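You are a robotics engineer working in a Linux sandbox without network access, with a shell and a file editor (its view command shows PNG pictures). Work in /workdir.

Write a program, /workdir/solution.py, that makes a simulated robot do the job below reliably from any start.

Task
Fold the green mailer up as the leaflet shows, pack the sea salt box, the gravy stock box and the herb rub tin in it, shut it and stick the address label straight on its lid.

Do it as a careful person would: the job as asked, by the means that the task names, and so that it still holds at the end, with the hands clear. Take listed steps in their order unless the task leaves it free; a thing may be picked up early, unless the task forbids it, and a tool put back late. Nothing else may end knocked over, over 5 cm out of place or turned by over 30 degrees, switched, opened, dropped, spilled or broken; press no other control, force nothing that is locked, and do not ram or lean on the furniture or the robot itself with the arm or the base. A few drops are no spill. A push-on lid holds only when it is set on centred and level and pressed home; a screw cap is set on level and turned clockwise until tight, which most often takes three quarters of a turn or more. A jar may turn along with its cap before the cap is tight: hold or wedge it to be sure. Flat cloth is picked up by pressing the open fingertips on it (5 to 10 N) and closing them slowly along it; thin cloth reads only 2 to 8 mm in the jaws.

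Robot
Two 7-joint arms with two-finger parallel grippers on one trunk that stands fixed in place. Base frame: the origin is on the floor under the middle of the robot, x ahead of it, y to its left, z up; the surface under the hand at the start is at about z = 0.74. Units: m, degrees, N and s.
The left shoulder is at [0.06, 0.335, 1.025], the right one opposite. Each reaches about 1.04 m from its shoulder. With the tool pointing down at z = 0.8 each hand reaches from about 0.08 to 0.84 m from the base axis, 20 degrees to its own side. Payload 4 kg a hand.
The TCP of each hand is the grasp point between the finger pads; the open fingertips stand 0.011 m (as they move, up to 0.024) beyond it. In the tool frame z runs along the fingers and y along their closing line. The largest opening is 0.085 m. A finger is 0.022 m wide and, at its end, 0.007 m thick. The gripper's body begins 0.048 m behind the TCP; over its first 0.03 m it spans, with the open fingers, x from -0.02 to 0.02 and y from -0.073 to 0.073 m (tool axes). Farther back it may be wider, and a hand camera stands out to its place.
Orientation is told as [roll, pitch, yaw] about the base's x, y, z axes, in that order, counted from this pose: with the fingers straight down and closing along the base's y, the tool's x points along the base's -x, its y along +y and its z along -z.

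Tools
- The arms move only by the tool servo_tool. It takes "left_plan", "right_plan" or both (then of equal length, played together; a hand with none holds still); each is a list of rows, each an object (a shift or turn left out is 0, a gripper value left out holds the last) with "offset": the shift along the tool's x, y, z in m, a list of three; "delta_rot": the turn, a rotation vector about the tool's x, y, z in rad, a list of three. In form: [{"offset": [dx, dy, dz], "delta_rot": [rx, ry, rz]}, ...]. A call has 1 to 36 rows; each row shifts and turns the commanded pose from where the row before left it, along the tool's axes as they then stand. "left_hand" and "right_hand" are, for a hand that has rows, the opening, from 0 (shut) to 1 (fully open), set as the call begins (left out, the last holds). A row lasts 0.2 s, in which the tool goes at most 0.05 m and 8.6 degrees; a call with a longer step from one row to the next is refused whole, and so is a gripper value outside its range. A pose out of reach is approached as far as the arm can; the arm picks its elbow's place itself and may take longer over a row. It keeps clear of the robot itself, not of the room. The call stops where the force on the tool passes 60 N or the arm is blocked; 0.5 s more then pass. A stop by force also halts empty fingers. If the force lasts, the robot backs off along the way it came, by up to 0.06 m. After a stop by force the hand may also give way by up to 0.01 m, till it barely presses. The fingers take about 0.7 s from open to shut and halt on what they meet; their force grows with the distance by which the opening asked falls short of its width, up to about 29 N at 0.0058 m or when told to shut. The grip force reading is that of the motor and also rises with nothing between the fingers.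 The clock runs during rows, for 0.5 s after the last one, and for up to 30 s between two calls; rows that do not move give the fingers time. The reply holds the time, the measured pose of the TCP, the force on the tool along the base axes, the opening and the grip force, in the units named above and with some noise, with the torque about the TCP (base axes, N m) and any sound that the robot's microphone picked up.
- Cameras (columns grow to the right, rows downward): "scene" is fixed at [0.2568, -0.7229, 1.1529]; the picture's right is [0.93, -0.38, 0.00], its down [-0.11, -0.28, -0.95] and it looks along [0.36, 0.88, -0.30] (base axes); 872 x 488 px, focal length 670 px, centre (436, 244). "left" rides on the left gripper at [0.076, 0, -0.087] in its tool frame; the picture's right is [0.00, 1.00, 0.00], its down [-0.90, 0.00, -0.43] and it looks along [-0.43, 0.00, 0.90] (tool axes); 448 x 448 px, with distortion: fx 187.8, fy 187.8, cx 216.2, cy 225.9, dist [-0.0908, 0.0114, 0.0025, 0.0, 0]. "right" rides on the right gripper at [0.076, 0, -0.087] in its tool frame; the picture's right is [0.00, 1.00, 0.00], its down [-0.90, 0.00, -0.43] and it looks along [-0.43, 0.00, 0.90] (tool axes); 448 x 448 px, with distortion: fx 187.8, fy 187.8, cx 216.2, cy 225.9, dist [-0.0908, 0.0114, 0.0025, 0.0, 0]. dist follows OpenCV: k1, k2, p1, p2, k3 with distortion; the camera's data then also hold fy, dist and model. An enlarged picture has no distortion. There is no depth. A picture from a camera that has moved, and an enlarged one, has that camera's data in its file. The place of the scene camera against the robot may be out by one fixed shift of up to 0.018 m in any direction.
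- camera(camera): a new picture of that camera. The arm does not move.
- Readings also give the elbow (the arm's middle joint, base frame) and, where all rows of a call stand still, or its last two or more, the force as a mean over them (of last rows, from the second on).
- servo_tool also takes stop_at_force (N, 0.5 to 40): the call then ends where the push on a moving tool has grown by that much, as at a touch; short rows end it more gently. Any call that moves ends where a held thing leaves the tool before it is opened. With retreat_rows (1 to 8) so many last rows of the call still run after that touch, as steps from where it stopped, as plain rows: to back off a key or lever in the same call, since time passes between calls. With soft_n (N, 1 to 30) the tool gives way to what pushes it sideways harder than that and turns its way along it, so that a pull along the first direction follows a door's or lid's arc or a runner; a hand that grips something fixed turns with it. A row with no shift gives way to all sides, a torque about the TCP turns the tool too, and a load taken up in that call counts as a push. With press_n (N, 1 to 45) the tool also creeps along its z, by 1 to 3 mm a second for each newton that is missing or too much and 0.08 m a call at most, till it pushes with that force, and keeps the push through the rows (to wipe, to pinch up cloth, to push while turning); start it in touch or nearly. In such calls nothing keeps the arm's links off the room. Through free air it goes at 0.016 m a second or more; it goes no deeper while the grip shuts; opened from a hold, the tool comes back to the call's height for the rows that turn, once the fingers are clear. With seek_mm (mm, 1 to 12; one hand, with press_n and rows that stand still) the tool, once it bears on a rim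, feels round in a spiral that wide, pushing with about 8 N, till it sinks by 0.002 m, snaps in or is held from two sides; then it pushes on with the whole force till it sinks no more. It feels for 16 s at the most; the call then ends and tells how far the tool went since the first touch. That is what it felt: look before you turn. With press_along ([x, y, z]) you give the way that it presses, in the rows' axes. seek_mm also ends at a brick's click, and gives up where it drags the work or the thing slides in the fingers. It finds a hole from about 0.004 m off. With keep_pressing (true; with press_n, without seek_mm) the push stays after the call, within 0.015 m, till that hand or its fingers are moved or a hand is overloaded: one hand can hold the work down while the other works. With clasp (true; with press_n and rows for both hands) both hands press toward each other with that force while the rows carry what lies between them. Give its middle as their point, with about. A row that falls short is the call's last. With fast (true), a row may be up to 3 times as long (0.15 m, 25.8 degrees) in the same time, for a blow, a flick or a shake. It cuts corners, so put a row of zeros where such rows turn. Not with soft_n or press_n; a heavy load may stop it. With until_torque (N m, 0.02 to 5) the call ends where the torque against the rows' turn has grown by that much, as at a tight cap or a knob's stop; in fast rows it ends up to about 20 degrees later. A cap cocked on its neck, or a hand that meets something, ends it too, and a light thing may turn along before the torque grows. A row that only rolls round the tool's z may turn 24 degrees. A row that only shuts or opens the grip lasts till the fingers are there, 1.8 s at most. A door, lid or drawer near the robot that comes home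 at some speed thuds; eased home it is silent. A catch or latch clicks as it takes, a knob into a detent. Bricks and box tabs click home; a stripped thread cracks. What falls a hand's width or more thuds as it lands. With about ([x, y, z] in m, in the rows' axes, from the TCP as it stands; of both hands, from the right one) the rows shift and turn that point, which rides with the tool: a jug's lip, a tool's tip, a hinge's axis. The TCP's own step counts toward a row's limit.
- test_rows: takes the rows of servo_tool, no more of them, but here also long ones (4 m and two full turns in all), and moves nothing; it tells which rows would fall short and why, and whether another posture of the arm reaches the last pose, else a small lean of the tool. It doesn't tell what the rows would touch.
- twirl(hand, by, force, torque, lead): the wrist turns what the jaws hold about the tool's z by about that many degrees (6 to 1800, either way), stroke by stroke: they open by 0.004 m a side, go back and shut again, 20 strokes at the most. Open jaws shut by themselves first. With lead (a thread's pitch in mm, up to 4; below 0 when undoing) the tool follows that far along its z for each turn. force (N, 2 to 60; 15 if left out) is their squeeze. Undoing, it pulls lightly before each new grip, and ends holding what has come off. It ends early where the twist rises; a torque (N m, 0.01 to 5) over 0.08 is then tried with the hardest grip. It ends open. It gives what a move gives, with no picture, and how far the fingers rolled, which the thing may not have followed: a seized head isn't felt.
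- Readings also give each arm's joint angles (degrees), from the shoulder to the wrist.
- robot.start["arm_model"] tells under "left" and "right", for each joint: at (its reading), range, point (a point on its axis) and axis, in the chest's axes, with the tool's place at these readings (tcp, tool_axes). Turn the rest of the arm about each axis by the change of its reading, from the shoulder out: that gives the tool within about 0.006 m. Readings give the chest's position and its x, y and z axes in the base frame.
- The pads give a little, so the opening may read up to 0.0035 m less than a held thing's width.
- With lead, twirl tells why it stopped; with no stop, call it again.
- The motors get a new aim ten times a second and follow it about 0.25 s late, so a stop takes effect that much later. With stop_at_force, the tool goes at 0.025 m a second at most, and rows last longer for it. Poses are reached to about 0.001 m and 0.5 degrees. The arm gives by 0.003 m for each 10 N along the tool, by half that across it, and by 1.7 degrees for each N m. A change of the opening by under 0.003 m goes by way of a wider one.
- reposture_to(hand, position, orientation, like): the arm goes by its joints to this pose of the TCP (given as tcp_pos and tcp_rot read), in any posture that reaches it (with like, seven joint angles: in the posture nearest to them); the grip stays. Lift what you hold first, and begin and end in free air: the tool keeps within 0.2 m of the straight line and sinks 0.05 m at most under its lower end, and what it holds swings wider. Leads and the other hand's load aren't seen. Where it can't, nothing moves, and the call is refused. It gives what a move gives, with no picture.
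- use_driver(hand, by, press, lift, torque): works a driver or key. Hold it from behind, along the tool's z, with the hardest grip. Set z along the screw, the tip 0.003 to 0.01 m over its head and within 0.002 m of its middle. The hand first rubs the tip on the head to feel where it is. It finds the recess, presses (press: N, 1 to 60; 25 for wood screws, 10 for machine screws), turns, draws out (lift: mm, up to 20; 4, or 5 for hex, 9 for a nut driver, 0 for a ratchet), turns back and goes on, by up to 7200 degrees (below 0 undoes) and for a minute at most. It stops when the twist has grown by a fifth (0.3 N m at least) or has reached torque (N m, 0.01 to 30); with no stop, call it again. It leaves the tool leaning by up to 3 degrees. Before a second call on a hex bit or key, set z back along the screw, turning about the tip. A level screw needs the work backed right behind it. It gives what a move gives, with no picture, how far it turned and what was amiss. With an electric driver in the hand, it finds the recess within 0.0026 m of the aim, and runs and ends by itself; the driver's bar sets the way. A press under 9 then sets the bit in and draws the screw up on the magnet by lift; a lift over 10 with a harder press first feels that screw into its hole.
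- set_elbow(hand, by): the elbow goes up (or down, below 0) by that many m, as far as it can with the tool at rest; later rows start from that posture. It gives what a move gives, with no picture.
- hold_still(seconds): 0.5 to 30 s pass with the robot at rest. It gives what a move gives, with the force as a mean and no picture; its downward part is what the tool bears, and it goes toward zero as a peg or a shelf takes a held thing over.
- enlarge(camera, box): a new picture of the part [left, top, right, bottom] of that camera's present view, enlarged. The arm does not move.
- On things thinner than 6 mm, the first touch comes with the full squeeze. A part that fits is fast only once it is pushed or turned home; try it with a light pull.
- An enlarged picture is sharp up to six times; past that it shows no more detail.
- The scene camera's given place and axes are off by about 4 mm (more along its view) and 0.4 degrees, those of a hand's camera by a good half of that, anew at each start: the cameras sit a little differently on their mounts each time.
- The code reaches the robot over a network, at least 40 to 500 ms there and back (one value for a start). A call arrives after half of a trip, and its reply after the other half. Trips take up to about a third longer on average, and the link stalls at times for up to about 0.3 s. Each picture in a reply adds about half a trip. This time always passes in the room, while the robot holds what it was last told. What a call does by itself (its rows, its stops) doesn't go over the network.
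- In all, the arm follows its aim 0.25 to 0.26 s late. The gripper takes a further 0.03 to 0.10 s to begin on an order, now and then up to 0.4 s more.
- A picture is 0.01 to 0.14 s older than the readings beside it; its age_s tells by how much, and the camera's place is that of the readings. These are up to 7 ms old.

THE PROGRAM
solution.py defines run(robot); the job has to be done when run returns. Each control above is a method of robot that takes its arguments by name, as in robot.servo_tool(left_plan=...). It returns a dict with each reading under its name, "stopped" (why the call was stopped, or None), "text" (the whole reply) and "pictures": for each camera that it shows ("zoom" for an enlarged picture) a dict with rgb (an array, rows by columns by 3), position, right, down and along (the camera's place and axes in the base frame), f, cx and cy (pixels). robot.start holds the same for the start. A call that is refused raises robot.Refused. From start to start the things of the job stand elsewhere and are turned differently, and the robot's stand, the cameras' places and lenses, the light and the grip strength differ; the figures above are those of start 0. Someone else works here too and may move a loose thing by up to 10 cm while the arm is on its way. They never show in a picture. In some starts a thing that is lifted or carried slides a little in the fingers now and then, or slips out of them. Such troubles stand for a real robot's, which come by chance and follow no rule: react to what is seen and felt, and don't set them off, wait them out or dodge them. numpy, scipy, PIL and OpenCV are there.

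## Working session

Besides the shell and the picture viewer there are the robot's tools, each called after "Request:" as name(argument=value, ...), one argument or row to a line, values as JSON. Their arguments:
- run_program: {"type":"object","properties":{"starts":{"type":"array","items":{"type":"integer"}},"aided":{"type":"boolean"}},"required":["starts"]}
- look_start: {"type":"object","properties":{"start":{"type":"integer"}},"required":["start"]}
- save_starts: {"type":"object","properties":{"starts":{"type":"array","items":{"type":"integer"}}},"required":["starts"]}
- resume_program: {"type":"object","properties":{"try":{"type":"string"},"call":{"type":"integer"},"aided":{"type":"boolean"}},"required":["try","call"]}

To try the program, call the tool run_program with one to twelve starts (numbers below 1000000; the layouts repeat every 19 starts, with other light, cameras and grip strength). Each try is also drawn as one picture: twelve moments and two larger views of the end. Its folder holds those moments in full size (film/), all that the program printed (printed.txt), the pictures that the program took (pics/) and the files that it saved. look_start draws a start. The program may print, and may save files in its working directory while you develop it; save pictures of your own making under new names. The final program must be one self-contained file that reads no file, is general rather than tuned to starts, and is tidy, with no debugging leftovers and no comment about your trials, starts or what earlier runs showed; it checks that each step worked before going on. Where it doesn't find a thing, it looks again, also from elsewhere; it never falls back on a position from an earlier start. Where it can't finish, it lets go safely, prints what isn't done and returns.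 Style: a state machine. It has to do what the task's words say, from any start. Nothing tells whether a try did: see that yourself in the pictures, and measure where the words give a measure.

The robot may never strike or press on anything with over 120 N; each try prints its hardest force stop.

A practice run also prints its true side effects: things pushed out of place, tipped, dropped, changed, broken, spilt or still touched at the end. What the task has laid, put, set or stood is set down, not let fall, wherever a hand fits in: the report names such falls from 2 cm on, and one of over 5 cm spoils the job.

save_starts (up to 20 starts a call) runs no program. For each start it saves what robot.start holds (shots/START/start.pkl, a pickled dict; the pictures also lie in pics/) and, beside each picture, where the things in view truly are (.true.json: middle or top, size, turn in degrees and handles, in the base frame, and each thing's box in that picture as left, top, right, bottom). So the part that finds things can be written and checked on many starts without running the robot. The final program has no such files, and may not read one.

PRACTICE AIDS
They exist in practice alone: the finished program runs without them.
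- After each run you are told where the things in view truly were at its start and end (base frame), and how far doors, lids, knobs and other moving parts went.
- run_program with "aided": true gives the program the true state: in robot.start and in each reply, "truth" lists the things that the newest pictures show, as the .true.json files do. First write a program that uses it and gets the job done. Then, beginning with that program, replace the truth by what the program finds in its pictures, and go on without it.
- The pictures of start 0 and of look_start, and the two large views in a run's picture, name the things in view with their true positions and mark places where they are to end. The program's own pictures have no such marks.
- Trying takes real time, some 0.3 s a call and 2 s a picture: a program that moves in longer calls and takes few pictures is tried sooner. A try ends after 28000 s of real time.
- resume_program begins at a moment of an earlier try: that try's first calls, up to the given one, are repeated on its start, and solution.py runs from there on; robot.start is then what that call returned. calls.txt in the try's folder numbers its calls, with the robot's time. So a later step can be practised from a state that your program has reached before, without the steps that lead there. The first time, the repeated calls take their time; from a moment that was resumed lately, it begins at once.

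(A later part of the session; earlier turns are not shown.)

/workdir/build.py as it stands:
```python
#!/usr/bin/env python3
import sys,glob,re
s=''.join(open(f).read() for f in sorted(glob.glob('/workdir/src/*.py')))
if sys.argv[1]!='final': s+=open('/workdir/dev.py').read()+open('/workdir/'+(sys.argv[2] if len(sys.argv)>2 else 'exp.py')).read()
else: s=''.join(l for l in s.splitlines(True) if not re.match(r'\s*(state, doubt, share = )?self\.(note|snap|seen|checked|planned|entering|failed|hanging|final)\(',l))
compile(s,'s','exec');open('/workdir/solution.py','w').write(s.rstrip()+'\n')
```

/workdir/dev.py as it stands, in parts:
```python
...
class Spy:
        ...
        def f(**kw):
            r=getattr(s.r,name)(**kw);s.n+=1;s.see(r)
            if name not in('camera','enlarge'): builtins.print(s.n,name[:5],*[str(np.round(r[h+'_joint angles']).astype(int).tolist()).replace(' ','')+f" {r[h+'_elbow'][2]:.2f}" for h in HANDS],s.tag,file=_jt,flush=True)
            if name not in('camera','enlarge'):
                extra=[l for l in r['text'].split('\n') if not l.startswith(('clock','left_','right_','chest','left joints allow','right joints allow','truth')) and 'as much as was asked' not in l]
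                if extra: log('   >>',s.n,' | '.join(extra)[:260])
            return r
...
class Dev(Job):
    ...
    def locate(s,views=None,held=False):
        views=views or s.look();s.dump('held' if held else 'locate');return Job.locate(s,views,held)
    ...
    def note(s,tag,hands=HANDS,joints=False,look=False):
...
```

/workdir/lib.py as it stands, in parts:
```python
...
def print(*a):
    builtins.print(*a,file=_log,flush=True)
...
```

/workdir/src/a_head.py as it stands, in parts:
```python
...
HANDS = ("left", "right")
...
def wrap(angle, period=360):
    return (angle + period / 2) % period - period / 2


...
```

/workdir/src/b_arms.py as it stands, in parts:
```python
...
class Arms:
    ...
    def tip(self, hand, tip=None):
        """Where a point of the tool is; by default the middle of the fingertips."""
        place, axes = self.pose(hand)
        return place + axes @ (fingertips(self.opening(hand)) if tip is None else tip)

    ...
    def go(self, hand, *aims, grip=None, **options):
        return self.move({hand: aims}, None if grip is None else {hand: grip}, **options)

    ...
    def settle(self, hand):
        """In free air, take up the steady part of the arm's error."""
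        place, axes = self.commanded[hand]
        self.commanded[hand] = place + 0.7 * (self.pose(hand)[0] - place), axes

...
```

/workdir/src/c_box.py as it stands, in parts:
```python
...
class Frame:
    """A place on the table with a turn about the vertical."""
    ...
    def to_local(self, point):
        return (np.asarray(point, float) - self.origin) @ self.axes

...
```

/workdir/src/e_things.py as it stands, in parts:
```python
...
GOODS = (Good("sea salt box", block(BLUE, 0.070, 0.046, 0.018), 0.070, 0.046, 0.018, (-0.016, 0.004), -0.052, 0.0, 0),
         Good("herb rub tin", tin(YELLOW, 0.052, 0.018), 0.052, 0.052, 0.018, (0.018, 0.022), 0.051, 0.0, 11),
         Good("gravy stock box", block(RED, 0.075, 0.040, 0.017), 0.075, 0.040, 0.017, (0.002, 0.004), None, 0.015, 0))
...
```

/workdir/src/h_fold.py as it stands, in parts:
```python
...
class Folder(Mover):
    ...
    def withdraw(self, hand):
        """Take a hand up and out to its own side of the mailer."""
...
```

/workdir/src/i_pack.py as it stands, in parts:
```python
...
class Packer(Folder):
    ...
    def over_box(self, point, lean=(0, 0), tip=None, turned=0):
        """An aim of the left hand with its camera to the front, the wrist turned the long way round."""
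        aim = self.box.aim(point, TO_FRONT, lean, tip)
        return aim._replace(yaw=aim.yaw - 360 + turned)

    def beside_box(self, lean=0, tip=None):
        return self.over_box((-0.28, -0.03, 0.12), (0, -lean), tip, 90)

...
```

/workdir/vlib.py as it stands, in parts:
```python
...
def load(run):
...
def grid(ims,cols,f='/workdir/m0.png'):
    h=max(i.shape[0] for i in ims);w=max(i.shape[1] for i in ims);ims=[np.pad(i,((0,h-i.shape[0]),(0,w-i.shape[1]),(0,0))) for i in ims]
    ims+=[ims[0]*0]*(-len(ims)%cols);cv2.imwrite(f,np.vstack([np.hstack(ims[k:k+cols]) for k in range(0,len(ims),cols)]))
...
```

```bash
cd /workdir && cat vlib.py dev.py && ls runs/076_start213 runs/076_start213/pics | head -150 | tr '\n' ' '
```

```text
import sys,glob,json,pickle,time
exec(''.join(open(f).read() for f in sorted(glob.glob('/workdir/src/*.py'))))
np.set_printoptions(precision=4,suppress=True,linewidth=200)
TINTS={};_V=View
def View(c,p,m,t=None): return _V(c,p,m,TINTS[c] if t is None else t)
def overlay(view,shape,state,scale=2,reach=2.5):
    im=np.clip(view.rgb*210,0,255).astype(np.uint8)[:,:,::-1];im=cv2.resize(im,None,fx=scale,fy=scale,interpolation=cv2.INTER_CUBIC)
    f=lambda p:np.round(((np.clip(p,-3000,3000)+.5)*scale-.5)*16).astype(np.int32)
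    for o in view.project(shape.outlines(state)): cv2.polylines(im,[f(o)],True,(255,0,255),1,cv2.LINE_AA,4)
    idx,miss,_,n=shape.edges_in(view,state,reach)
    for p,m in zip(view.project(shape.points(state)[idx]),miss): cv2.circle(im,tuple(map(int,f(p))),28,(0,255,255) if abs(m)<.6 else (0,0,255) if m>0 else (255,0,0),-1,cv2.LINE_AA,4)
    return im
import os
def load(run):
    run='/workdir/runs/'+run;tr={}
    for l in open(run+'/truth.jsonl'):
        n,tag,t=json.loads(l);tr[n]=(tag,{x['name'].replace('green mailer ',''):x for x in t})
    out=[];calls=[int(l.split()[0]) for l in open(run+'/calls.txt') if l.split()[-1] in('camera','enlarge')]
    fs=sorted(glob.glob(run+'/pics/*.png'),key=lambda f:int(os.path.basename(f).split('_')[0]))
    calls=([0]*3+calls)[-len(fs):]
    for f,n in zip(fs,calls):
        c=os.path.basename(f)[:-4].split('_')[1]
        if not os.path.exists(f[:-4]+'.json'): continue
        p=json.load(open(f[:-4]+'.json'));p['rgb']=cv2.imread(f)[:,:,::-1];out.append((n,c,p,*tr.get(n,('',{}))))
    for x in out[:3]: TINTS[x[1]]=tint_of(x[2])
    return out
def show(v): return np.clip(v.rgb*210,0,255).astype(np.uint8)[:,:,::-1]
def grid(ims,cols,f='/workdir/m0.png'):
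    h=max(i.shape[0] for i in ims);w=max(i.shape[1] for i in ims);ims=[np.pad(i,((0,h-i.shape[0]),(0,w-i.shape[1]),(0,0))) for i in ims]
    ims+=[ims[0]*0]*(-len(ims)%cols);cv2.imwrite(f,np.vstack([np.hstack(ims[k:k+cols]) for k in range(0,len(ims),cols)]))
import types
_m=sys.modules['devpick']=types.ModuleType('devpick')
for _c in (Frame,Table,Chart): setattr(_m,_c.__name__,_c)
SHORT={'back wall':'B','front wall':'F','lid':'L','tuck flap':'T','left back ear':'lbe','left front ear':'lfe','right back ear':'rbe','right front ear':'rfe','left outer wall':'lo','left wall top':'lt','left inner wall':'li','right outer wall':'ro','right wall top':'rt','right inner wall':'ri','left lid wing':'lw','right lid wing':'rw'}
TRUE={'back':'back wall','front':'front wall','tuck':'tuck flap','lid':'lid'}
for h in HANDS: TRUE.update({h+' wall':h+' outer wall',h+' top':h+' wall top',h+' inner':h+' inner wall',h+' wing':h+' lid wing',h+' front ear':h+' front ear',h+' back ear':h+' back ear'})
def cases(run):
    """-> [(dump, views, truth)] for each locate"""
    D=load(run);f=open(f'/workdir/runs/{run}/locates.pkl','rb');out=[]
    while 1:
        try: d=pickle.load(f)
        except EOFError: break
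        pics=[];
        for x in [x for x in D if x[0]<=d['n'] and x[1]!='zoom'][::-1]:
            if x[0]!=d['n']-len(pics): break
            pics.append(x)
        T={}
        for x in pics[::-1]: T.update(x[4])
        out.append((d,pics[::-1][-3:],T))
    return out
def views_of(d,pics): return [View(c,p,d['mounts'][c]) for n,c,p,_,_ in pics]
def true_state(d,T):
    m=T['green mailer'];return vec(*m['centre'][:2],d['z'],m['yaw'],*[T[TRUE[c]]['now'] if TRUE[c] in T else d['folds'][c] for c in CREASES])
# ---- dev shim
import builtins,time,json,pickle,sys,types
T0=time.time();_st=open('locates.pkl','wb')
_m=sys.modules['devpick']=types.ModuleType('devpick')
for _c in (Frame,Table,Chart): _c.__module__='devpick';setattr(_m,_c.__name__,_c)
np.set_printoptions(precision=4,suppress=True,linewidth=220)
_jt=open('joints.txt','w');_log=open('log.txt','w');_tr=open('truth.jsonl','w')
def log(*a): builtins.print(*a,file=_log,flush=True)
SHORT={'back wall':'B','front wall':'F','lid':'L','tuck flap':'T','left back ear':'lbe','left front ear':'lfe','right back ear':'rbe','right front ear':'rfe','left outer wall':'lo','left wall top':'lt','left inner wall':'li','right outer wall':'ro','right wall top':'rt','right inner wall':'ri','left lid wing':'lw','right lid wing':'rw'}
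LOOK=False;HIDE=();STOP=None;RESUME=None;CHEAT=False
class Spy:
    def __init__(s,robot): s.r=robot;s.start=robot.start;s.Refused=robot.Refused;s.T={};s.fresh=set();s.n=0;s.tag='';s.see(robot.start);s.sc=(robot.start.get('pictures') or {}).get('scene')
    def see(s,r):
        if r.get('truth'): s.fresh=set();_tr.write(json.dumps([s.n,s.tag,r['truth']],default=lambda a:np.asarray(a).tolist())+'\n');_tr.flush()
        for t in r.get('truth') or []:
            n=t['name'].replace('green mailer ','');s.T[n]=t;s.fresh.add(n)
    def __getattr__(s,name):
        def f(**kw):
            r=getattr(s.r,name)(**kw);s.n+=1;s.see(r)
            if name not in('camera','enlarge'): builtins.print(s.n,name[:5],*[str(np.round(r[h+'_joint angles']).astype(int).tolist()).replace(' ','')+f" {r[h+'_elbow'][2]:.2f}" for h in HANDS],s.tag,file=_jt,flush=True)
            if name not in('camera','enlarge'):
                extra=[l for l in r['text'].split('\n') if not l.startswith(('clock','left_','right_','chest','left joints allow','right joints allow','truth')) and 'as much as was asked' not in l]
                if extra: log('   >>',s.n,' | '.join(extra)[:260])
            return r
        return f
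TRUE={'back':'back wall','front':'front wall','tuck':'tuck flap','lid':'lid'}
for h in HANDS: TRUE.update({h+' wall':h+' outer wall',h+' top':h+' wall top',h+' inner':h+' inner wall',h+' wing':h+' lid wing',h+' front ear':h+' front ear',h+' back ear':h+' back ear'})
def mm(x): return str((np.asarray(x)*1e3).round().astype(int).tolist()).replace(' ','')
class Stop(Exception): pass
class Dev(Job):
    def look(s,cameras=CAMERAS,at=None):
        sp=s.robot;got=set();out=[]
        for c in cameras: out+=Job.look(s,(c,),at);got|=sp.fresh
        sp.fresh=got;return out
    def dump(s,tag):
        pickle.dump(dict(tag=tag,n=s.robot.n,reading={k:v for k,v in s.arms.reading.items() if k.startswith(HANDS)},**{k:v for k,v in s.__dict__.items() if k not in('robot','arms','states','table')}),_st);_st.flush()
    def locate(s,views=None,held=False):
        views=views or s.look();s.dump('held' if held else 'locate');return Job.locate(s,views,held)
    def checked(s,state,doubt,share,tries):
        sp=s.robot;m=sp.T.get('green mailer');o=f"  loc #{sp.n} s{share:.2f} n{tries}"
        if not m: log(o,mm(state[:2]),f'{state[3]:.1f}',*[f"{SHORT[TRUE[c]]}{a:.0f}" for c,a in zip(CREASES,state[4:]) if abs(a)>1.5]);return state,doubt,share
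        e=state[:2]-m['centre'][:2];ey=wrap(state[3]-m['yaw']);bad=np.linalg.norm(e)>.004 or abs(ey)>2 or share<GOOD_MATCH
        o+=f" e{mm(e)},{ey:.1f}{'' if 'green mailer' in sp.fresh else '~'} moved{mm(s.box.to_local(m['centre'])[:2])}"
        for k,c in enumerate(CREASES):
            t=sp.T.get(TRUE[c]);f=TRUE[c] in sp.fresh
            if t and f and (abs(t['now']-state[4+k])>5 or c in s.unfolded): o+=f" {SHORT[TRUE[c]]}{state[4+k]:.0f}/{t['now']:.0f}"
            elif c in s.unfolded: o+=f" {SHORT[TRUE[c]]}{state[4+k]:.0f}/?"
            if t and f and abs(t['now']-state[4+k])>10: o+='!'
        if bad and CHEAT and 'green mailer' in sp.fresh: state[:2]=m['centre'][:2];state[3]=m['yaw'];share=1;o+=' FALLBACK'
        log(o+' BAD'*bool(bad));return state,doubt,share
    def seen(s,g,f):
        sp=s.robot;n='address label' if g is LABEL else g.name;t=sp.T.get(n)
        log(f"  saw {n[:5]} #{sp.n}",f and (mm(f.origin),round(f.yaw),'box',mm(s.box.to_local(f.origin)[:2])),t and f and ('e',mm(f.origin[:2]-t['centre'][:2]),round(wrap(f.yaw-t['yaw'],180),1)),t and not f and (t['centre'],n in sp.fresh))
    def hanging(s,state,share,place):
        sp=s.robot;t=sp.T.get('address label');s.dump('hanging')
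        log('  hanging',sp.n,mm(place.to_local(state[:3])),(state[3:]-(place.yaw,0,0)).round(1),f's{share:.2f}',t and (mm(place.to_local(t['centre'])),round(t['yaw']-place.yaw),t['tilt']))
    def final(s,state,share,place):
        t=s.robot.T.get('address label');log('  final label',mm(place.to_local(state[:3])),f'{state[3]-place.yaw:.1f} s{share:.2f}',t and (mm(place.to_local(t['centre'])),round(t['yaw']-place.yaw),t['tilt'],mm(vec(*t['foot_top_z'])-place.origin[2])))
    def planned(s,goal,route): log(f'  plan z{s.z:.4f} at',mm(s.box.origin[:2]),round(s.box.yaw,1),'goal',mm(goal.origin[:2]),len(route))
    skip=()
    def entering(s,state):
        if state in s.skip: return
        s.robot.tag=state;log(f"== {state} #{s.robot.n} t{s.arms.reading['clock']:.0f} real{time.time()-T0:.0f}")
        pickle.dump({k:v for k,v in s.__dict__.items() if k not in('robot','arms','states')}|{'commanded':s.arms.commanded,'yaws':s.arms.yaws,'clicks':s.arms.clicks},open(f'state_{s.robot.n}.pkl','wb'))
        if state==STOP: raise Stop
    def resume(s,run,n,state):
        d=pickle.load(open(f'/workdir/runs/{run}/state_{n}.pkl','rb'));s.arms.commanded=d.pop('commanded');s.arms.yaws=d.pop('yaws',s.arms.yaws);s.arms.clicks=d.pop('clicks',0);s.__dict__.update(d);s.robot.n=n;s.failures=0
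        names=list(s.states);s.first=state=[x for x in names if x.startswith(state)][0]
        for x in names[:names.index(state)]: s.states[x]=lambda:None
        s.skip=names[:names.index(state)]
    def failed(s,t):
        log('TROUBLE',t)
        if s.box: s.note('at',joints=True,look=True);s.snap()
    def note(s,tag,hands=HANDS,joints=False,look=False):
        sp=s.robot;look=look or LOOK
        if look: sp.camera(camera='scene')
        m=sp.T.get('green mailer');out=[f"   {tag} #{sp.n}"]
        for h in hands:
            out.append(f"{h[0]}{mm(s.box.to_local(s.arms.tip(h)))} F{(s.arms.force(h)@s.box.axes).round().astype(int).tolist()} o{s.arms.opening(h)*1e3:.0f}".replace(', ',','))
            if joints: out.append(str(np.round(s.arms.reading[h+'_joint angles']).astype(int).tolist()).replace(' ',''))
        if m and look:
            out.append(f"box{mm(s.box.to_local(m['centre']))} y{m['yaw']-s.box.yaw:.0f} t{m['tilt']}")
            out.append(' '.join(f"{v}{'=' if k in sp.fresh else '~'}{sp.T[k]['now']:.0f}" for k,v in SHORT.items() if k in sp.T and v not in HIDE and abs(sp.T[k]['now'])>1.5))
        log(*out)
    def snap(s,P=(0,0,.06),size=.25):
        sp=s.robot
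        if sp.sc is None: sp.sc=sp.camera(camera='scene')['pictures']['scene']
        c=sp.sc;d=s.box.to_base(P)-c['position'];z=d@c['along'];u=c['f']*(d@c['right'])/z+c['cx'];v=c['f']*(d@c['down'])/z+c['cy'];w=size*c['f']/z;h=w*488/872
        sp.enlarge(camera='scene',box=[int(max(0,u-w)),int(max(0,v-h)),int(min(872,u+w)),int(min(488,v+h))])
def run(robot):
    if RESUME: robot.start.setdefault('pictures',{});robot.start['pictures']=robot.start['pictures'] or {};[robot.start['pictures'].setdefault(c,robot.camera(camera=c)['pictures'][c]) for c in CAMERAS]
    j=Dev(Spy(robot))
    if RESUME: j.resume(*RESUME)
    try: j.run()
    except Stop: log('stopped')
runs/076_start213: calls.txt film film.png joints.txt locates.pkl log.txt pics printed.txt solution.py state_0.pkl state_110.pkl state_122.pkl state_147.pkl state_165.pkl state_18.pkl state_181.pkl state_205.pkl state_223.pkl state_257.pkl state_288.pkl state_316.pkl state_365.pkl state_415.pkl state_465.pkl state_48.pkl state_515.pkl state_64.pkl state_79.pkl state_97.pkl truth.jsonl  runs/076_start213/pics: 000_left.json 000_left.png 000_right.json 000_right.png 000_scene.json 000_scene.png 006_left.json 006_left.png 007_right.json 007_right.png 008_scene.json 008_scene.png 010_left.json 010_left.png 011_right.json 011_right.png 021_left.json 021_left.png 022_right.json 022_right.png 023_scene.json 023_scene.png 027_left.json 027_left.png 028_scene.json 028_scene.png 031_left.json 031_left.png 032_scene.json 032_scene.png 046_left.json 046_left.png 047_right.json 047_right.png 048_scene.json 048_scene.png 057_left.json 057_left.png 058_right.json 058_right.png 059_scene.json 059_scene.png 065_left.json 065_left.png 066_right.json 066_right.png 067_scene.json 067_scene.png 076_left.json 076_left.png 077_right.json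 077_right.png 078_scene.json 078_scene.png 083_left.json 083_left.png 085_right.json 085_right.png 086_scene.json 086_scene.png 094_left.json 094_left.png 095_right.json 095_right.png 096_scene.json 096_scene.png 103_left.json 103_left.png 104_right.json 104_right.png 105_scene.json 105_scene.png 115_left.json 115_left.png 116_right.json 116_right.png 117_scene.json 117_scene.png 131_left.json 131_left.png 132_right.json 132_right.png 133_scene.json 133_scene.png 145_left.json 145_left.png 146_right.json 146_right.png 147_scene.json 147_scene.png 153_left.json 153_left.png 154_right.json 154_right.png 155_scene.json 155_scene.png 159_left.json 159_left.png 160_right.json 160_right.png 161_scene.json 161_scene.png 172_left.json 172_left.png 173_right.json 173_right.png 174_scene.json 174_scene.png 178_left.json 178_left.png 179_right.json 179_right.png 180_scene.json 180_scene.png 191_left.json 191_left.png 192_right.json 
```

```bash
cd /workdir && for d in runs/076_*; do echo $d; grep -A3 -E "== pack" $d/log.txt >/dev/null; awk '/== pack/{p=1} /== fold the lid/{p=0} p && /down|pushed|TROUBLE/' $d/log.txt | cut -c1-70 | sed 's/ F.*//; s/#[0-9]* //' | tr -s ' ' | tr '\n' ';' ; echo; done
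```

```text
runs/076_start200
 down l[-16,3,16]; pushed l[-23,4,16]; down l[16,22,12]; pushed l[19,22,17]; down l[3,-11,10];
runs/076_start201
 down l[-17,5,11]; pushed l[-24,6,17]; down l[18,20,12]; pushed l[20,20,18]; down l[1,-13,15];
runs/076_start204
 down l[-15,4,16]; pushed l[-23,3,16]; down l[18,22,12]; pushed l[20,22,16];TROUBLE the gravy stock box slipped out of the hand;TROUBLE the gravy stock box slipped out of the hand; down l[2,-10,15];
runs/076_start211
 down l[-17,5,11]; pushed l[-23,3,16]; down l[17,22,12]; pushed l[-21,23,17]; down l[1,-12,30];
runs/076_start213
 down l[-14,6,11]; pushed l[6,5,19]; down l[18,21,24]; pushed l[-20,22,23]; down l[3,-10,30];
runs/076_start219
 down l[-17,5,12]; pushed l[-21,5,15]; down l[16,19,11]; pushed l[-20,22,17]; down l[2,-9,35];
runs/076_start221
 down l[-16,5,14]; pushed l[-23,4,16]; down l[19,22,11]; pushed l[-20,22,17]; down l[2,-11,29];
runs/076_start223
 down l[-16,5,13]; pushed l[-23,4,15]; down l[18,23,15]; pushed l[-21,22,17];TROUBLE the gravy stock box slipped out of the hand; down l[1,-10,28];
runs/076_start233
 down l[-17,5,12]; pushed l[-21,4,16]; down l[17,20,11]; pushed l[18,21,17]; down l[2,-11,15];
runs/076_start55
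 down l[-17,5,12]; pushed l[-21,4,15]; down l[16,23,13]; pushed l[-20,21,17]; down l[1,-13,29];
runs/076_start62
 down l[-15,5,13]; pushed l[-24,5,16]; down l[18,23,11]; pushed l[18,23,17];TROUBLE the gravy stock box slipped out of the hand;TROUBLE a finger came down on the gravy stock box;TROUBLE a finger came down on the gravy stock box;TROUBLE the arm was stopped: stopped in row 8 (left hand): the force o; down l[2,-10,29];
runs/076_start65
 down l[-16,4,10]; pushed l[3,5,19]; down l[17,21,23]; pushed l[-20,20,23]; down l[2,-12,30];
```

```bash
cd /workdir && sed -n '240,252p' runs/076_start213/calls.txt | cut -c1-200; sed -n '1,200p' src/b_arms.py
```

```text
240 505.9 s camera
241 506.4 s camera
242 506.9 s camera
243 509.6 s servo_tool
244 510.9 s servo_tool
245 513.9 s servo_tool
246 515.6 s servo_tool
247 517.1 s servo_tool
248 519.0 s servo_tool
249 520.8 s servo_tool
250 522.8 s servo_tool
251 523.8 s servo_tool
252 525.4 s servo_tool
# ---------------------------------------------------------------------------- the arms

FULL_OPENING = 0.085
PAD_HALF_WIDTH = 0.011
PAD_THICKNESS = 0.0065
FINGERS_DOWN = np.diag([-1.0, 1.0, -1.0])
MAX_YAW = 25        # as a rule the wrists turn through the 360 degrees below this
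SHOULDER = {"left": vec(0.06, 0.335, 1.025), "right": vec(0.06, -0.335, 1.025)}
UPPER_ARM, FOREARM, WRIST_TO_TCP = 0.421, 0.315, 0.3095
WRIST_REACH = 0.25, 0.71
# Joint angles with the elbow up and the wrist far from its stops: for fingers that point down, and inward.
UPRIGHT = {"left": [15, 22, 30, 90, -10, 74, -66], "right": [10, 22, -15, 85, 5, 78, 60]}
LEVEL = {"left": [-20, 55, 3, 100, -72, 100, -20], "right": [-12, 55, -5, 105, -80, 80, 75]}

# The tool's point `tip` is to be at `point`, with the hand turned by `yaw` about the vertical
# and its wrist leaning toward the level vector `lean`, by that many degrees.
Aim = namedtuple("Aim", "point yaw lean tip")


def finger_reach(opening):
    """How far the fingertips stand beyond the TCP."""
    return np.sqrt(0.05715 ** 2 - (opening / 2 - 0.0054) ** 2) - 0.0329


def fingertips(opening=0.0, x=0.0, y=0.0):
    return vec(x, y, finger_reach(opening))


def lean_matrix(lean):
    return Rotation.from_rotvec(np.radians([-lean[1], lean[0], 0])).as_matrix()


def pose_of(aim):
    axes = lean_matrix(aim.lean) @ turn_z(aim.yaw) @ FINGERS_DOWN
    return aim.point - axes @ aim.tip, axes


def wrist_of(aim):
    place, axes = pose_of(aim)
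    return place - WRIST_TO_TCP * axes[:, 2]


def wrist_angles(hand, aim):
    """With the elbow as high as it goes: how far the forearm has to twist, and the wrist to bend."""
    line = wrist_of(aim) - SHOULDER[hand]
    distance = np.linalg.norm(line)
    line /= distance
    across = np.cross(vec(0, 0, 1), line) / np.hypot(*line[:2])
    along = np.clip((distance ** 2 + FOREARM ** 2 - UPPER_ARM ** 2) / (2 * distance * FOREARM), -1, 1)
    forearm = along * line - np.sqrt(1 - along ** 2) * np.cross(line, across)
    inward, aside, ahead = np.array([np.cross(across, forearm), across, forearm]) @ pose_of(aim)[1][:, 2]
    return np.degrees([np.arctan2(abs(aside), inward), np.arctan2(np.hypot(inward, aside), ahead)])


def within_reach(hand, aim):
    """The aim, with the wrist leaned where it would be too far from its shoulder or too near."""
    for _ in range(12):
        back = SHOULDER[hand] - wrist_of(aim)
        excess = np.linalg.norm(back) - np.clip(np.linalg.norm(back), *WRIST_REACH)
        if abs(excess) < 1e-5:
            break
        aim = aim._replace(lean=aim.lean + back[:2] / np.linalg.norm(back[:2]) * np.clip(160 * excess, -8, 8))
    return aim


def wrist_yaw(yaw):
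    return MAX_YAW - (MAX_YAW - yaw) % 360


def aim_of(pose, tip):
    place, axes = pose
    up = -axes[:, 2]
    level = np.hypot(up[0], up[1])
    lean = up[:2] * np.degrees(np.arctan2(level, up[2])) / max(level, 1e-9)
    spin = lean_matrix(lean).T @ axes @ FINGERS_DOWN
    return Aim(place + axes @ tip, wrist_yaw(np.degrees(np.arctan2(spin[1, 0], spin[0, 0]))), lean, tip)


def blend(first, last, share):
    return Aim(*(a + (b - a) * share for a, b in zip(first, last)))


def gap_between(first, last):
    """The distance and the angle between two poses."""
    angle = np.degrees(Rotation.from_matrix(first[1].T @ last[1]).magnitude())
    return np.linalg.norm(last[0] - first[0]), angle


class Arms:
    """Moves the hands through absolute aims and keeps the newest readings."""

    def __init__(self, robot):
        self.robot = robot
        self.reading = robot.start
        self.commanded = {hand: self.pose(hand) for hand in HANDS}
        self.yaws = dict.fromkeys(HANDS, MAX_YAW - 180)     # which way round each wrist has been turned
        self.clicks = 0
        self.load = None        # the good in the left hand

    def listen(self, reply):
        self.clicks += sum(line.count("click") for line in reply["text"].splitlines() if "heard" in line)
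        return reply

    def pose(self, hand):
        angles = self.reading[hand + "_tcp_rot"]
        axes = Rotation.from_euler("xyz", angles, degrees=True).as_matrix() @ FINGERS_DOWN
        return vec(*self.reading[hand + "_tcp_pos"]), axes

    def force(self, hand):
        return vec(*self.reading[hand + "_wrist_force"])

    def opening(self, hand):
        return self.reading[hand + "_opening"]

    def tip(self, hand, tip=None):
        """Where a point of the tool is; by default the middle of the fingertips."""
        place, axes = self.pose(hand)
        return place + axes @ (fingertips(self.opening(hand)) if tip is None else tip)

    def aim(self, hand, tip=None):
        """The hand's present aim."""
        aim = aim_of(self.commanded[hand], fingertips(self.opening(hand)) if tip is None else tip)
        return aim._replace(yaw=self.yaws[hand] + wrap(aim.yaw - self.yaws[hand]))

    def move(self, paths, grips=None, step=0.04, **options):
        """Take each hand through its list of aims; tells whether a touch ended the move."""
        rows = self._rows(paths, step)
        left_over = len(next(iter(rows.values())))
        while left_over:
            part = {hand: aims[-left_over:][:36] for hand, aims in rows.items()}
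            done, touched = self._send(part, grips or {}, options)
            if touched:
                return True
            left_over -= done
        return False

    def go(self, hand, *aims, grip=None, **options):
        return self.move({hand: aims}, None if grip is None else {hand: grip}, **options)

    def stay(self, hand, rows=3, grip=None, **options):
        """Rows that stand still: time for the fingers, and a mean force."""
        return self.go(hand, *[self.aim(hand)] * rows, grip=grip, **options)

    def shift(self, hand, by, **options):
        aim = self.aim(hand)
        return self.go(hand, aim._replace(point=aim.point + by), **options)

    def settle(self, hand):
        """In free air, take up the steady part of the arm's error."""
        place, axes = self.commanded[hand]
        self.commanded[hand] = place + 0.7 * (self.pose(hand)[0] - place), axes

    def rise(self, hands, z):
        """Take those of the hands that are lower straight up to that height."""
        aims = {hand: self.aim(hand) for hand in hands}
        paths = {hand: [aim._replace(point=vec(*aim.point[:2], z))] for hand, aim in aims.items() if aim.point[2] < z - 0.02}
        if paths:
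            self.move(paths)

    def reposture(self, hand, aim, posture):
        """Go to an aim by the joints."""
        place, axes = pose_of(within_reach(hand, aim))
        angles = Rotation.from_matrix(axes @ FINGERS_DOWN).as_euler("xyz", degrees=True)
        self.reading = self.robot.reposture_to(hand=hand, position=place.tolist(), orientation=angles.tolist(), like=posture[hand])
        self.commanded[hand], self.yaws[hand] = self.pose(hand), aim.yaw

    def twisted(self, hand):
        """Whether the elbow has sunk or the wrist has turned over."""
        joints = self.reading[hand + "_joint angles"]
        return self.reading[hand + "_elbow"][2] < 1.22 or joints[5] < 0 or abs(joints[4]) > 100

    def balls(self, hand):
        """Middles and radii of balls that cover the light parts of an arm."""
        place, axes = self.pose(hand)
        wrist, elbow = place - WRIST_TO_TCP * axes[:, 2], vec(*self.reading[hand + "_elbow"])
        links = (place - 0.13 * axes[:, 2], wrist, 0.055), (wrist, elbow, 0.095), (elbow, SHOULDER[hand], 0.08)
        balls = [(a + (b - a) * share, radius) for a, b, radius in links for share in np.linspace(0, 1, 8)]
        return balls + [(place + axes @ (0.08, 0, -0.14), 0.05)]

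    def _rows(self, paths, step):
        """The aim after each row. Hands with equally many aims pass them together."""
        legs = {}
        for hand, aims in paths.items():
            last = self.aim(hand, aims[0].tip)
            legs[hand] = []
            for aim in aims:
                aim = within_reach(hand, aim)
                probes = [pose_of(blend(last, aim, share)) for share in np.linspace(0, 1, 7)]
                length, angle = 6 * np.max([gap_between(*pair) for pair in zip(probes, probes[1:])], 0)
                legs[hand].append((last, aim, max(1, int(np.ceil(max(length / step, angle / 8))))))
                last = aim
        if len({len(leg) for leg in legs.values()}) == 1:
            counts = np.max([[count for _, _, count in leg] for leg in legs.values()], 0)
            legs = {hand: [(a, b, n) for (a, b, _), n in zip(leg, counts)] for hand, leg in legs.items()}
        rows = {hand: [blend(a, b, k / n) for a, b, n in leg for k in range(1, n + 1)] for hand, leg in legs.items()}
        longest = max(map(len, rows.values()))
        return {hand: aims + aims[-1:] * (longest - len(aims)) for hand, aims in rows.items()}

    def _plan(self, hand, aims):
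        """The rows as steps in the tool's own axes."""
```

```bash
cd /workdir && cat > t1.py <<'E'
from vlib import *
import sys
for run in sorted(glob.glob('runs/076_*')):
    tr=[json.loads(l) for l in open(run+'/truth.jsonl')]
    T={}
    for n,tag,t in tr:
        if tag.startswith('fold the lid'): break
        T.update({x['name']:x for x in t})
    m=T['green mailer'];f=Frame(*m['centre'][:2],.74,m['yaw'])
    print(run[-8:],*[(g.name[:4],(f.to_local(T[g.name]['centre'])*1e3).round().astype(int).tolist(),round(wrap(T[g.name]['yaw']-m['yaw'],180)),T[g.name].get('tilt')) for g in GOODS])
E
python3 t1.py
```

```text
start200 ('sea ', [-59, 1, 12], 89, 0) ('herb', [48, 20, 12], 64, 0) ('grav', [1, 3, 11], -90, 0)
start201 ('sea ', [-54, 5, 12], -90, 0) ('herb', [49, 20, 12], -7, 0) ('grav', [0, 0, 11], -90, 0)
start204 ('sea ', [-55, 2, 12], -90, 0) ('herb', [49, 22, 12], -80, 0) ('grav', [0, 4, 11], -90, 0)
start211 ('sea ', [-54, 2, 12], -90, 0) ('herb', [15, 22, 12], -28, 0) ('grav', [-6, -5, 26], -85, 22)
start213 ('sea ', [-29, 0, 12], -82, 0) ('herb', [18, 20, 12], 8, 0) ('grav', [3, 4, 29], -90, 0)
start219 ('sea ', [-53, 5, 12], -88, 0) ('herb', [15, 20, 12], 63, 0) ('grav', [0, 5, 29], -89, 0)
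start221 ('sea ', [-54, 3, 12], -90, 0) ('herb', [16, 20, 12], -27, 0) ('grav', [0, 3, 29], -90, 0)
start223 ('sea ', [-53, 3, 12], -90, 0) ('herb', [16, 25, 12], -84, 0) ('grav', [-2, 2, 28], -89, 25)
start233 ('sea ', [-56, 4, 12], -90, 0) ('herb', [48, 21, 12], 42, 0) ('grav', [0, 3, 11], -89, 0)
_start55 ('sea ', [-54, 6, 12], -89, 0) ('herb', [14, 24, 12], 22, 0) ('grav', [-3, -2, 28], -88, 25)
_start62 ('sea ', [-55, 5, 12], -89, 0) ('herb', [46, 26, 12], 37, 0) ('grav', [1, 7, 20], -90, 28)
_start65 ('sea ', [-33, -2, 12], -79, 0) ('herb', [17, 19, 12], -62, 0) ('grav', [1, 2, 29], 89, 0)
```

```bash
cd /workdir && cat > t2.py <<'E'
from vlib import *
ims=[]
for run in ('076_start213','076_start65','076_start219','076_start62'):
    D=load(run)
    for n,c,p,tag,t in D:
        if c=='left' and tag.startswith('pack'):
            ims.append((run,n,tag,p))
import itertools
out=[]
for run,g in itertools.groupby(ims,lambda x:x[0]):
    g=list(g)
    last={}
    for x in g: last[x[2]]=x
    for x in last.values():
        im=np.ascontiguousarray(x[3]['rgb'][100:400,70:370,::-1]);im=cv2.resize(im,None,fx=1.2,fy=1.2);cv2.putText(im,f'{run[-3:]} {x[1]}',(5,20),0,.6,(0,0,255),2);out.append(im)
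grid(out,6)
E
python3 t2.py; sed -n '200,245p' src/b_arms.py
```

```text
        """The rows as steps in the tool's own axes."""
        place, axes = self.commanded[hand]
        plan = []
        for next_place, next_axes in map(pose_of, aims):
            offset = axes.T @ (next_place - place)
            spin = Rotation.from_matrix(axes.T @ next_axes).as_rotvec()
            offset *= min(1, 0.0499 / max(np.linalg.norm(offset), 1e-9))
            spin *= min(1, 0.1495 / max(np.linalg.norm(spin), 1e-9))
            plan.append({"offset": offset.round(6).tolist(), "delta_rot": spin.round(6).tolist()})
            place, axes = place + axes @ offset, axes @ Rotation.from_rotvec(spin).as_matrix()
        self.commanded[hand], self.yaws[hand] = (place, axes), aims[-1].yaw
        return plan

    def _send(self, rows, grips, options):
        """One call; tells how many rows are done and whether a touch ended it."""
        plans = {hand + "_plan": self._plan(hand, aims) for hand, aims in rows.items()}
        openings = {hand + "_hand": float(np.clip(grip / FULL_OPENING, 0, 1)) for hand, grip in grips.items()}
        self.reading = self.listen(self.robot.servo_tool(**plans, **openings, **options))
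        stopped, short = self.reading["stopped"] or "", "out of reach" in self.reading["text"]
        wanted = {hand: self.aim(hand) for hand in HANDS}
        gaps = [[gap_between(pose_of(aim), self.pose(hand)) for aim in aims] for hand, aims in rows.items()]
        nearest = int(np.argmin((np.array(gaps) @ [1, 0.002]).sum(0)))
        for hand in HANDS if stopped else rows if short else ():
            self.commanded[hand] = self.pose(hand)
            if hand in rows:
                self.yaws[hand] = rows[hand][nearest].yaw
        if self.load and ("left the tool" in stopped or self.opening("left") < self.load.width - 0.01):
            name, self.load = self.load.name, None
            raise Trouble(f"the {name} slipped out of the hand")
        if not stopped:
            for hand, (*_, (distance, angle)) in zip(rows, gaps):
                if short and (distance > 0.012 or angle > 5):
                    raise OutOfReach(f"the {hand} hand could not reach its aim")
            return len(gaps[0]), False
        touched = "as much as was asked" in stopped
        if not touched and "left the tool" not in stopped:
            raise Trouble("the arm was stopped: " + stopped)
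        for hand in HANDS:
            # A stop also relaxes the hand that holds the work down.
            if hand not in rows and np.linalg.norm(wanted[hand].point - self.aim(hand).point) > 0.003:
                self._send({hand: [wanted[hand]] * 2}, {}, {})
        return nearest, touched
```

View /workdir/m0.png

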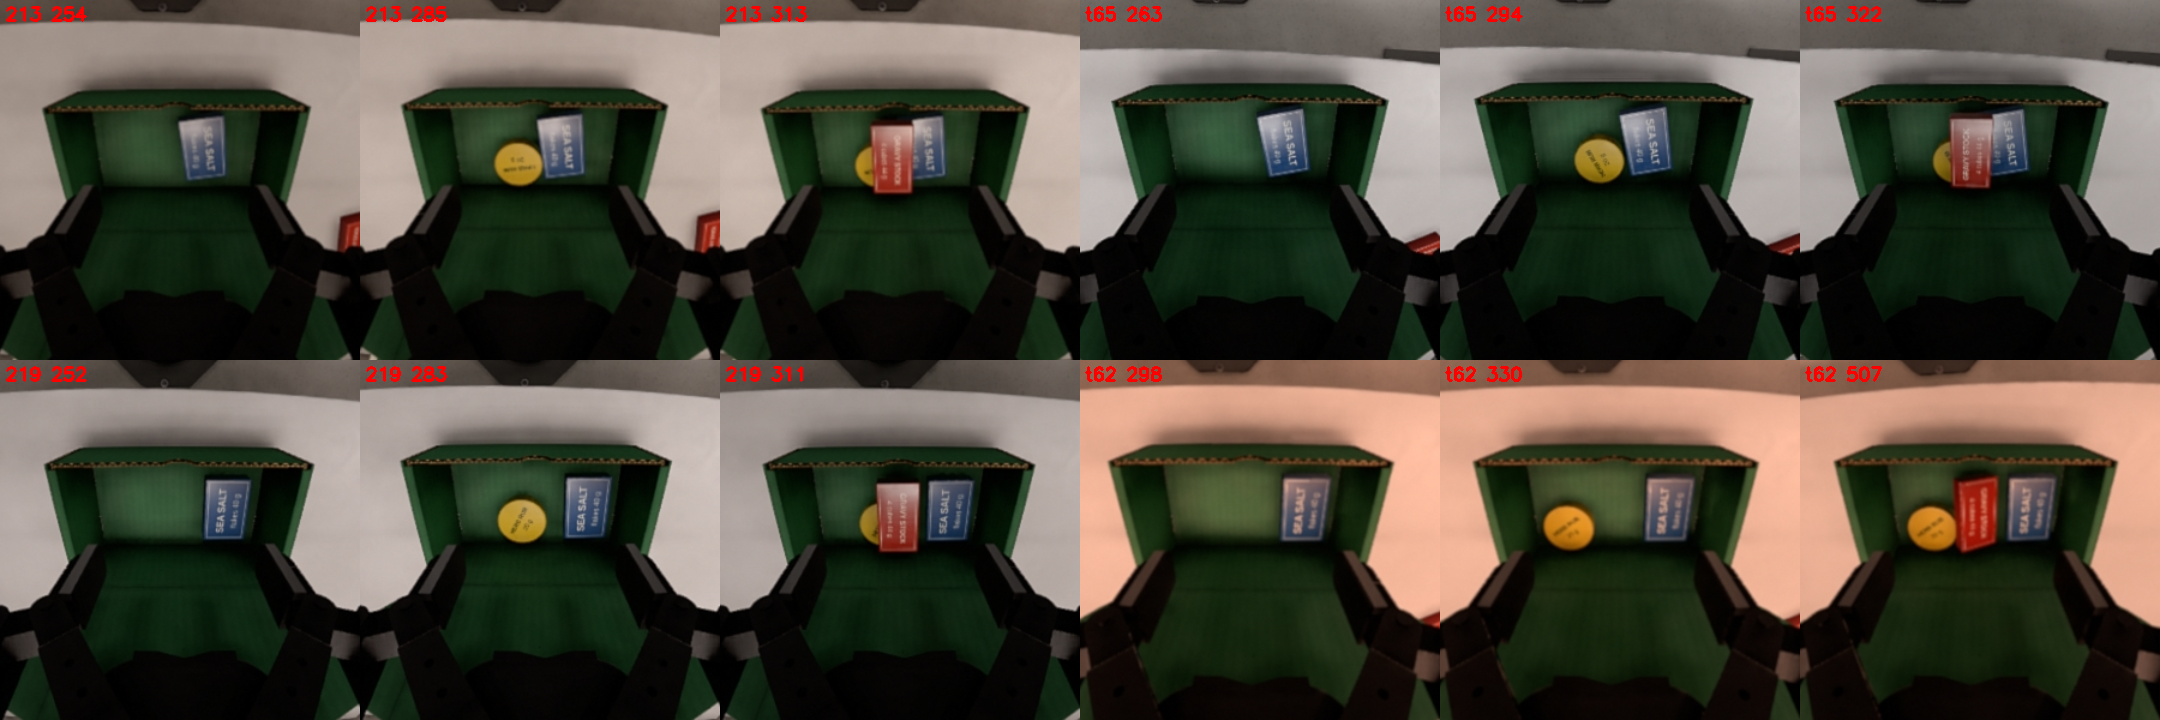

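```bash
cd /workdir && cat > exp.py <<'E'
RESUME=('076_start213',223,'pack the sea')
def probe(s):
    a=s.arms
    for h in HANDS:
        if abs(s.box.to_local(a.tip(h))[0]) < 0.2: s.withdraw(h)
    a.go('left',s.beside_box())
    a.go('left',*[s.over_box((0,-.02,.12))]*2,grip=0.0);s.locate()
    for u,v,lu,lv in [(0,.004,0,0),(.02,.004,4,0),(.02,.004,0,0),(.02,.004,-5,0),(-.028,.004,4,0),(-.028,.004,8,0),(-.021,.022,-4,-11),(-.021,.022,0,-11),(-.021,.022,5,-11),(0,.022,0,-11),(0,.022,0,-7),(.025,.022,-4,-11),(.025,.022,-8,-11),(-.04,.004,12,0),(-.05,.004,18,0)]:
        at=lambda w:s.over_box((u,v,w),(lu,lv))
        a.go('left',at(.06));a.settle('left');a.go('left',at(.035),step=.015)
        t=a.go('left',at(.006),step=.003,stop_at_force=3)
        s.note(f'{u} {v} {lu} {lv} {t}',['left'])
        a.go('left',at(.06),step=.02)
    a.go('left',*[s.over_box((0,-.02,.12))]*2);s.locate()
    raise Stop
Dev.pack=lambda s,g:probe(s)
E
./build.py dev exp.py
```

```text
(no output)
```

Request:
resume_program(
  try="076_start213",
  call=223,
  aided=true,
)

```text
start 213: the program ran to its end; ended at 590 s after 74 calls; force stops 0; side effects: none; picture: runs/077_start213/film.png
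truly, at the start (base frame, m): green mailer middle [0.52, 0.013, 0.741], turned -88.0 degrees; sea salt box middle [0.458, 0.334, 0.749], turned -66.0 degrees; green mailer inside top [0.524, 0.013, 0.743], turned -88.0 degrees; gravy stock box middle [0.584, 0.317, 0.748], turned -162.0 degrees; herb rub tin middle [0.677, 0.42, 0.749], turned -176.0 degrees; address label middle [0.627, -0.317, 0.815], turned -104.0 degrees; green mailer right front ear middle [0.431, -0.112, 0.741], turned to -0.0 degrees (shut 90.0, open 0.0); green mailer front wall middle [0.425, 0.009, 0.741], turned to -0.0 degrees (shut 90.0, open 0.0); green mailer right outer wall middle [0.526, -0.122, 0.741], turned to -0.0 degrees (shut 90.0, open 0.0); green mailer right wall top middle [0.527, -0.162, 0.741], turned to 0.0 degrees (shut 90.0, open 0.0); green mailer left inner wall middle [0.511, 0.227, 0.741], turned to 0.0 degrees (shut 90.0, open 0.0); green mailer right inner wall middle [0.529, -0.201, 0.741], turned to 0.0 degrees (shut 90.0, open 0.0); green mailer right back ear middle [0.619, -0.104, 0.741], turned to 0.0 degrees (shut 90.0, open 0.0); green mailer left wall top middle [0.513, 0.188, 0.741], turned to 0.0 degrees (shut 90.0, open 0.0); green mailer back wall middle [0.616, 0.017, 0.741], turned to -0.0 degrees (shut 90.0, open 0.0); green mailer left front ear middle [0.421, 0.13, 0.741], turned to -0.0 degrees (shut 90.0, open 0.0)
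truly, at the end (base frame, m): green mailer middle [0.449, 0.052, 0.741], turned -88.0 degrees; sea salt box middle [0.457, 0.405, 0.749], turned -60.0 degrees; green mailer inside top [0.453, 0.052, 0.743], turned -88.0 degrees; gravy stock box middle [0.584, 0.317, 0.748], turned -162.0 degrees; herb rub tin middle [0.677, 0.42, 0.749], turned -176.0 degrees; address label middle [0.627, -0.317, 0.815], turned -104.0 degrees; green mailer lid middle [0.517, 0.054, 0.872], turned to -4.4 degrees (shut 90.0, open 0.0); green mailer front wall middle [0.39, 0.05, 0.778], turned to 89.7 degrees (shut 90.0, open 0.0); green mailer left wall top middle [0.446, 0.147, 0.815], turned to 80.1 degrees (shut 90.0, open 0.0); green mailer right wall top middle [0.452, -0.043, 0.815], turned to 81.5 degrees (shut 90.0, open 0.0); green mailer tuck flap middle [0.526, 0.054, 0.961], turned to 0.5 degrees (shut 90.0, open 0.0); green mailer back wall middle [0.509, 0.054, 0.778], turned to 88.1 degrees (shut 90.0, open 0.0); green mailer left inner wall middle [0.446, 0.143, 0.78], turned to 99.2 degrees (shut 90.0, open 0.0); green mailer right inner wall middle [0.452, -0.04, 0.78], turned to 97.8 degrees (shut 90.0, open 0.0); green mailer left lid wing middle [0.512, 0.168, 0.872], turned to 1.2 degrees (shut 90.0, open 0.0); green mailer left outer wall middle [0.446, 0.15, 0.778], turned to 89.7 degrees (shut 90.0, open 0.0)
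truly, parts that move: green mailer right front ear turns from 90 (shut) to 0 (open) degrees: -0 at the start, -40.4 to 165.9 on the way, 89.5 at the end; green mailer front wall turns from 90 (shut) to 0 (open) degrees: -0 at the start, -0 to 152.7 on the way, 89.7 at the end; green mailer right outer wall turns from 90 (shut) to 0 (open) degrees: -0 at the start, -0 to 90.3 on the way, 89.7 at the end; green mailer right wall top turns from 90 (shut) to 0 (open) degrees: 0 at the start, 0 to 100 on the way, 81.5 at the end; green mailer left inner wall turns from 90 (shut) to 0 (open) degrees: 0 at the start, 0 to 100.5 on the way, 99.2 at the end; green mailer right inner wall turns from 90 (shut) to 0 (open) degrees: 0 at the start, 0 to 109 on the way, 97.8 at the end; green mailer right back ear turns from 90 (shut) to 0 (open) degrees: 0 at the start, -75.7 to 168.9 on the way, 89.5 at the end; green mailer left wall top turns from 90 (shut) to 0 (open) degrees: 0 at the start, -0.5 to 100.1 on the way, 80.1 at the end
```

```bash
cd /workdir && cut -c1-200 runs/077_start213/log.txt
```

```text
== pack the sea salt box #223 t463 real816
  loc #230 s0.64 n1 e[0,0],0.0 moved[0,-1]
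   0 0.004 0 0 False #233 l[0,4,8] F[-1,0,0] o0
   0.02 0.004 4 0 False #237 l[20,4,6] F[0,0,-1] o0
   0.02 0.004 0 0 False #241 l[19,5,4] F[0,0,0] o0
   0.02 0.004 -5 0 False #245 l[18,4,5] F[0,0,0] o0
   -0.028 0.004 4 0 False #249 l[-30,4,6] F[0,0,0] o0
   -0.028 0.004 8 0 False #253 l[-29,3,5] F[1,-1,0] o0
   -0.021 0.022 -4 -11 False #257 l[-21,21,7] F[-1,0,0] o0
   -0.021 0.022 0 -11 False #261 l[-22,21,6] F[1,0,0] o0
   -0.021 0.022 5 -11 False #265 l[-20,21,7] F[0,0,0] o0
   0 0.022 0 -11 False #269 l[0,22,6] F[0,0,0] o0
   0 0.022 0 -7 False #273 l[0,20,5] F[0,0,0] o0
   0.025 0.022 -4 -11 False #277 l[25,21,5] F[0,0,1] o0
   0.025 0.022 -8 -11 False #281 l[23,22,6] F[-1,1,1] o0
   -0.04 0.004 12 0 False #285 l[-40,4,6] F[0,0,0] o0
   -0.05 0.004 18 0 False #289 l[-51,3,6] F[1,1,0] o0
  loc #294 s0.63 n1 e[0,0],0.1 moved[0,0]
stopped
```

```bash
cd /workdir && for r in 219 221 201 233; do grep -E "down|pushed l" runs/076_start$r/log.txt | sed -n '/pushed l/p' | cut -c1-60; n=$(awk '/== pack the herb/{p=1} p&&/pushed/{gsub("#","",$2);print $2;exit}' runs/076_start$r/log.txt); sed -n "$((n-5)),$((n+1))p" runs/076_start$r/calls.txt | tr '\n' ';'; echo; grep "pushed #" runs/076_start$r/log.txt | tail -2; done; cat runs/076_start219/printed.txt | head
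```

```text
274 536.6 s servo_tool;275 539.8 s servo_tool;276 541.4 s servo_tool;277 542.8 s servo_tool;278 544.6 s servo_tool;279 546.8 s servo_tool;280 547.8 s servo_tool;
   wing pushed #335 l[-62,38,207] F[-1,2,8] o3 r[40,43,137] F[2,-2,-1] o0
   wing pushed #344 l[-37,43,135] F[1,-2,-1] o0 r[63,36,208] F[1,1,10] o3
287 517.1 s servo_tool;288 520.2 s servo_tool;289 521.7 s servo_tool;290 522.9 s servo_tool;291 524.5 s servo_tool;292 526.4 s servo_tool;293 527.4 s servo_tool;
   wing pushed #348 l[-62,36,207] F[-1,0,9] o3 r[39,42,136] F[1,-1,0] o0
   wing pushed #357 l[-40,42,137] F[-1,-1,1] o0 r[62,37,208] F[0,2,10] o3
296 543.1 s servo_tool;297 544.6 s servo_tool;298 545.9 s servo_tool;299 547.6 s servo_tool;300 549.2 s servo_tool;301 551.5 s servo_tool;302 552.5 s servo_tool;
   wing pushed #356 l[-62,38,207] F[0,1,11] o3 r[39,43,136] F[0,-1,-1] o0
   wing pushed #365 l[-39,43,136] F[-2,-1,0] o0 r[63,36,208] F[0,2,6] o3
302 522.1 s servo_tool;303 523.5 s servo_tool;304 524.6 s servo_tool;305 526.2 s servo_tool;306 527.8 s servo_tool;307 529.9 s servo_tool;308 530.7 s servo_tool;
   wing pushed #363 l[-62,35,207] F[-3,1,7] o3 r[40,41,136] F[0,-1,0] o0
   wing pushed #372 l[-39,42,137] F[0,-2,0] o0 r[61,38,207] F[2,2,8] o3
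The mailer is folded, packed, shut and labelled.
```

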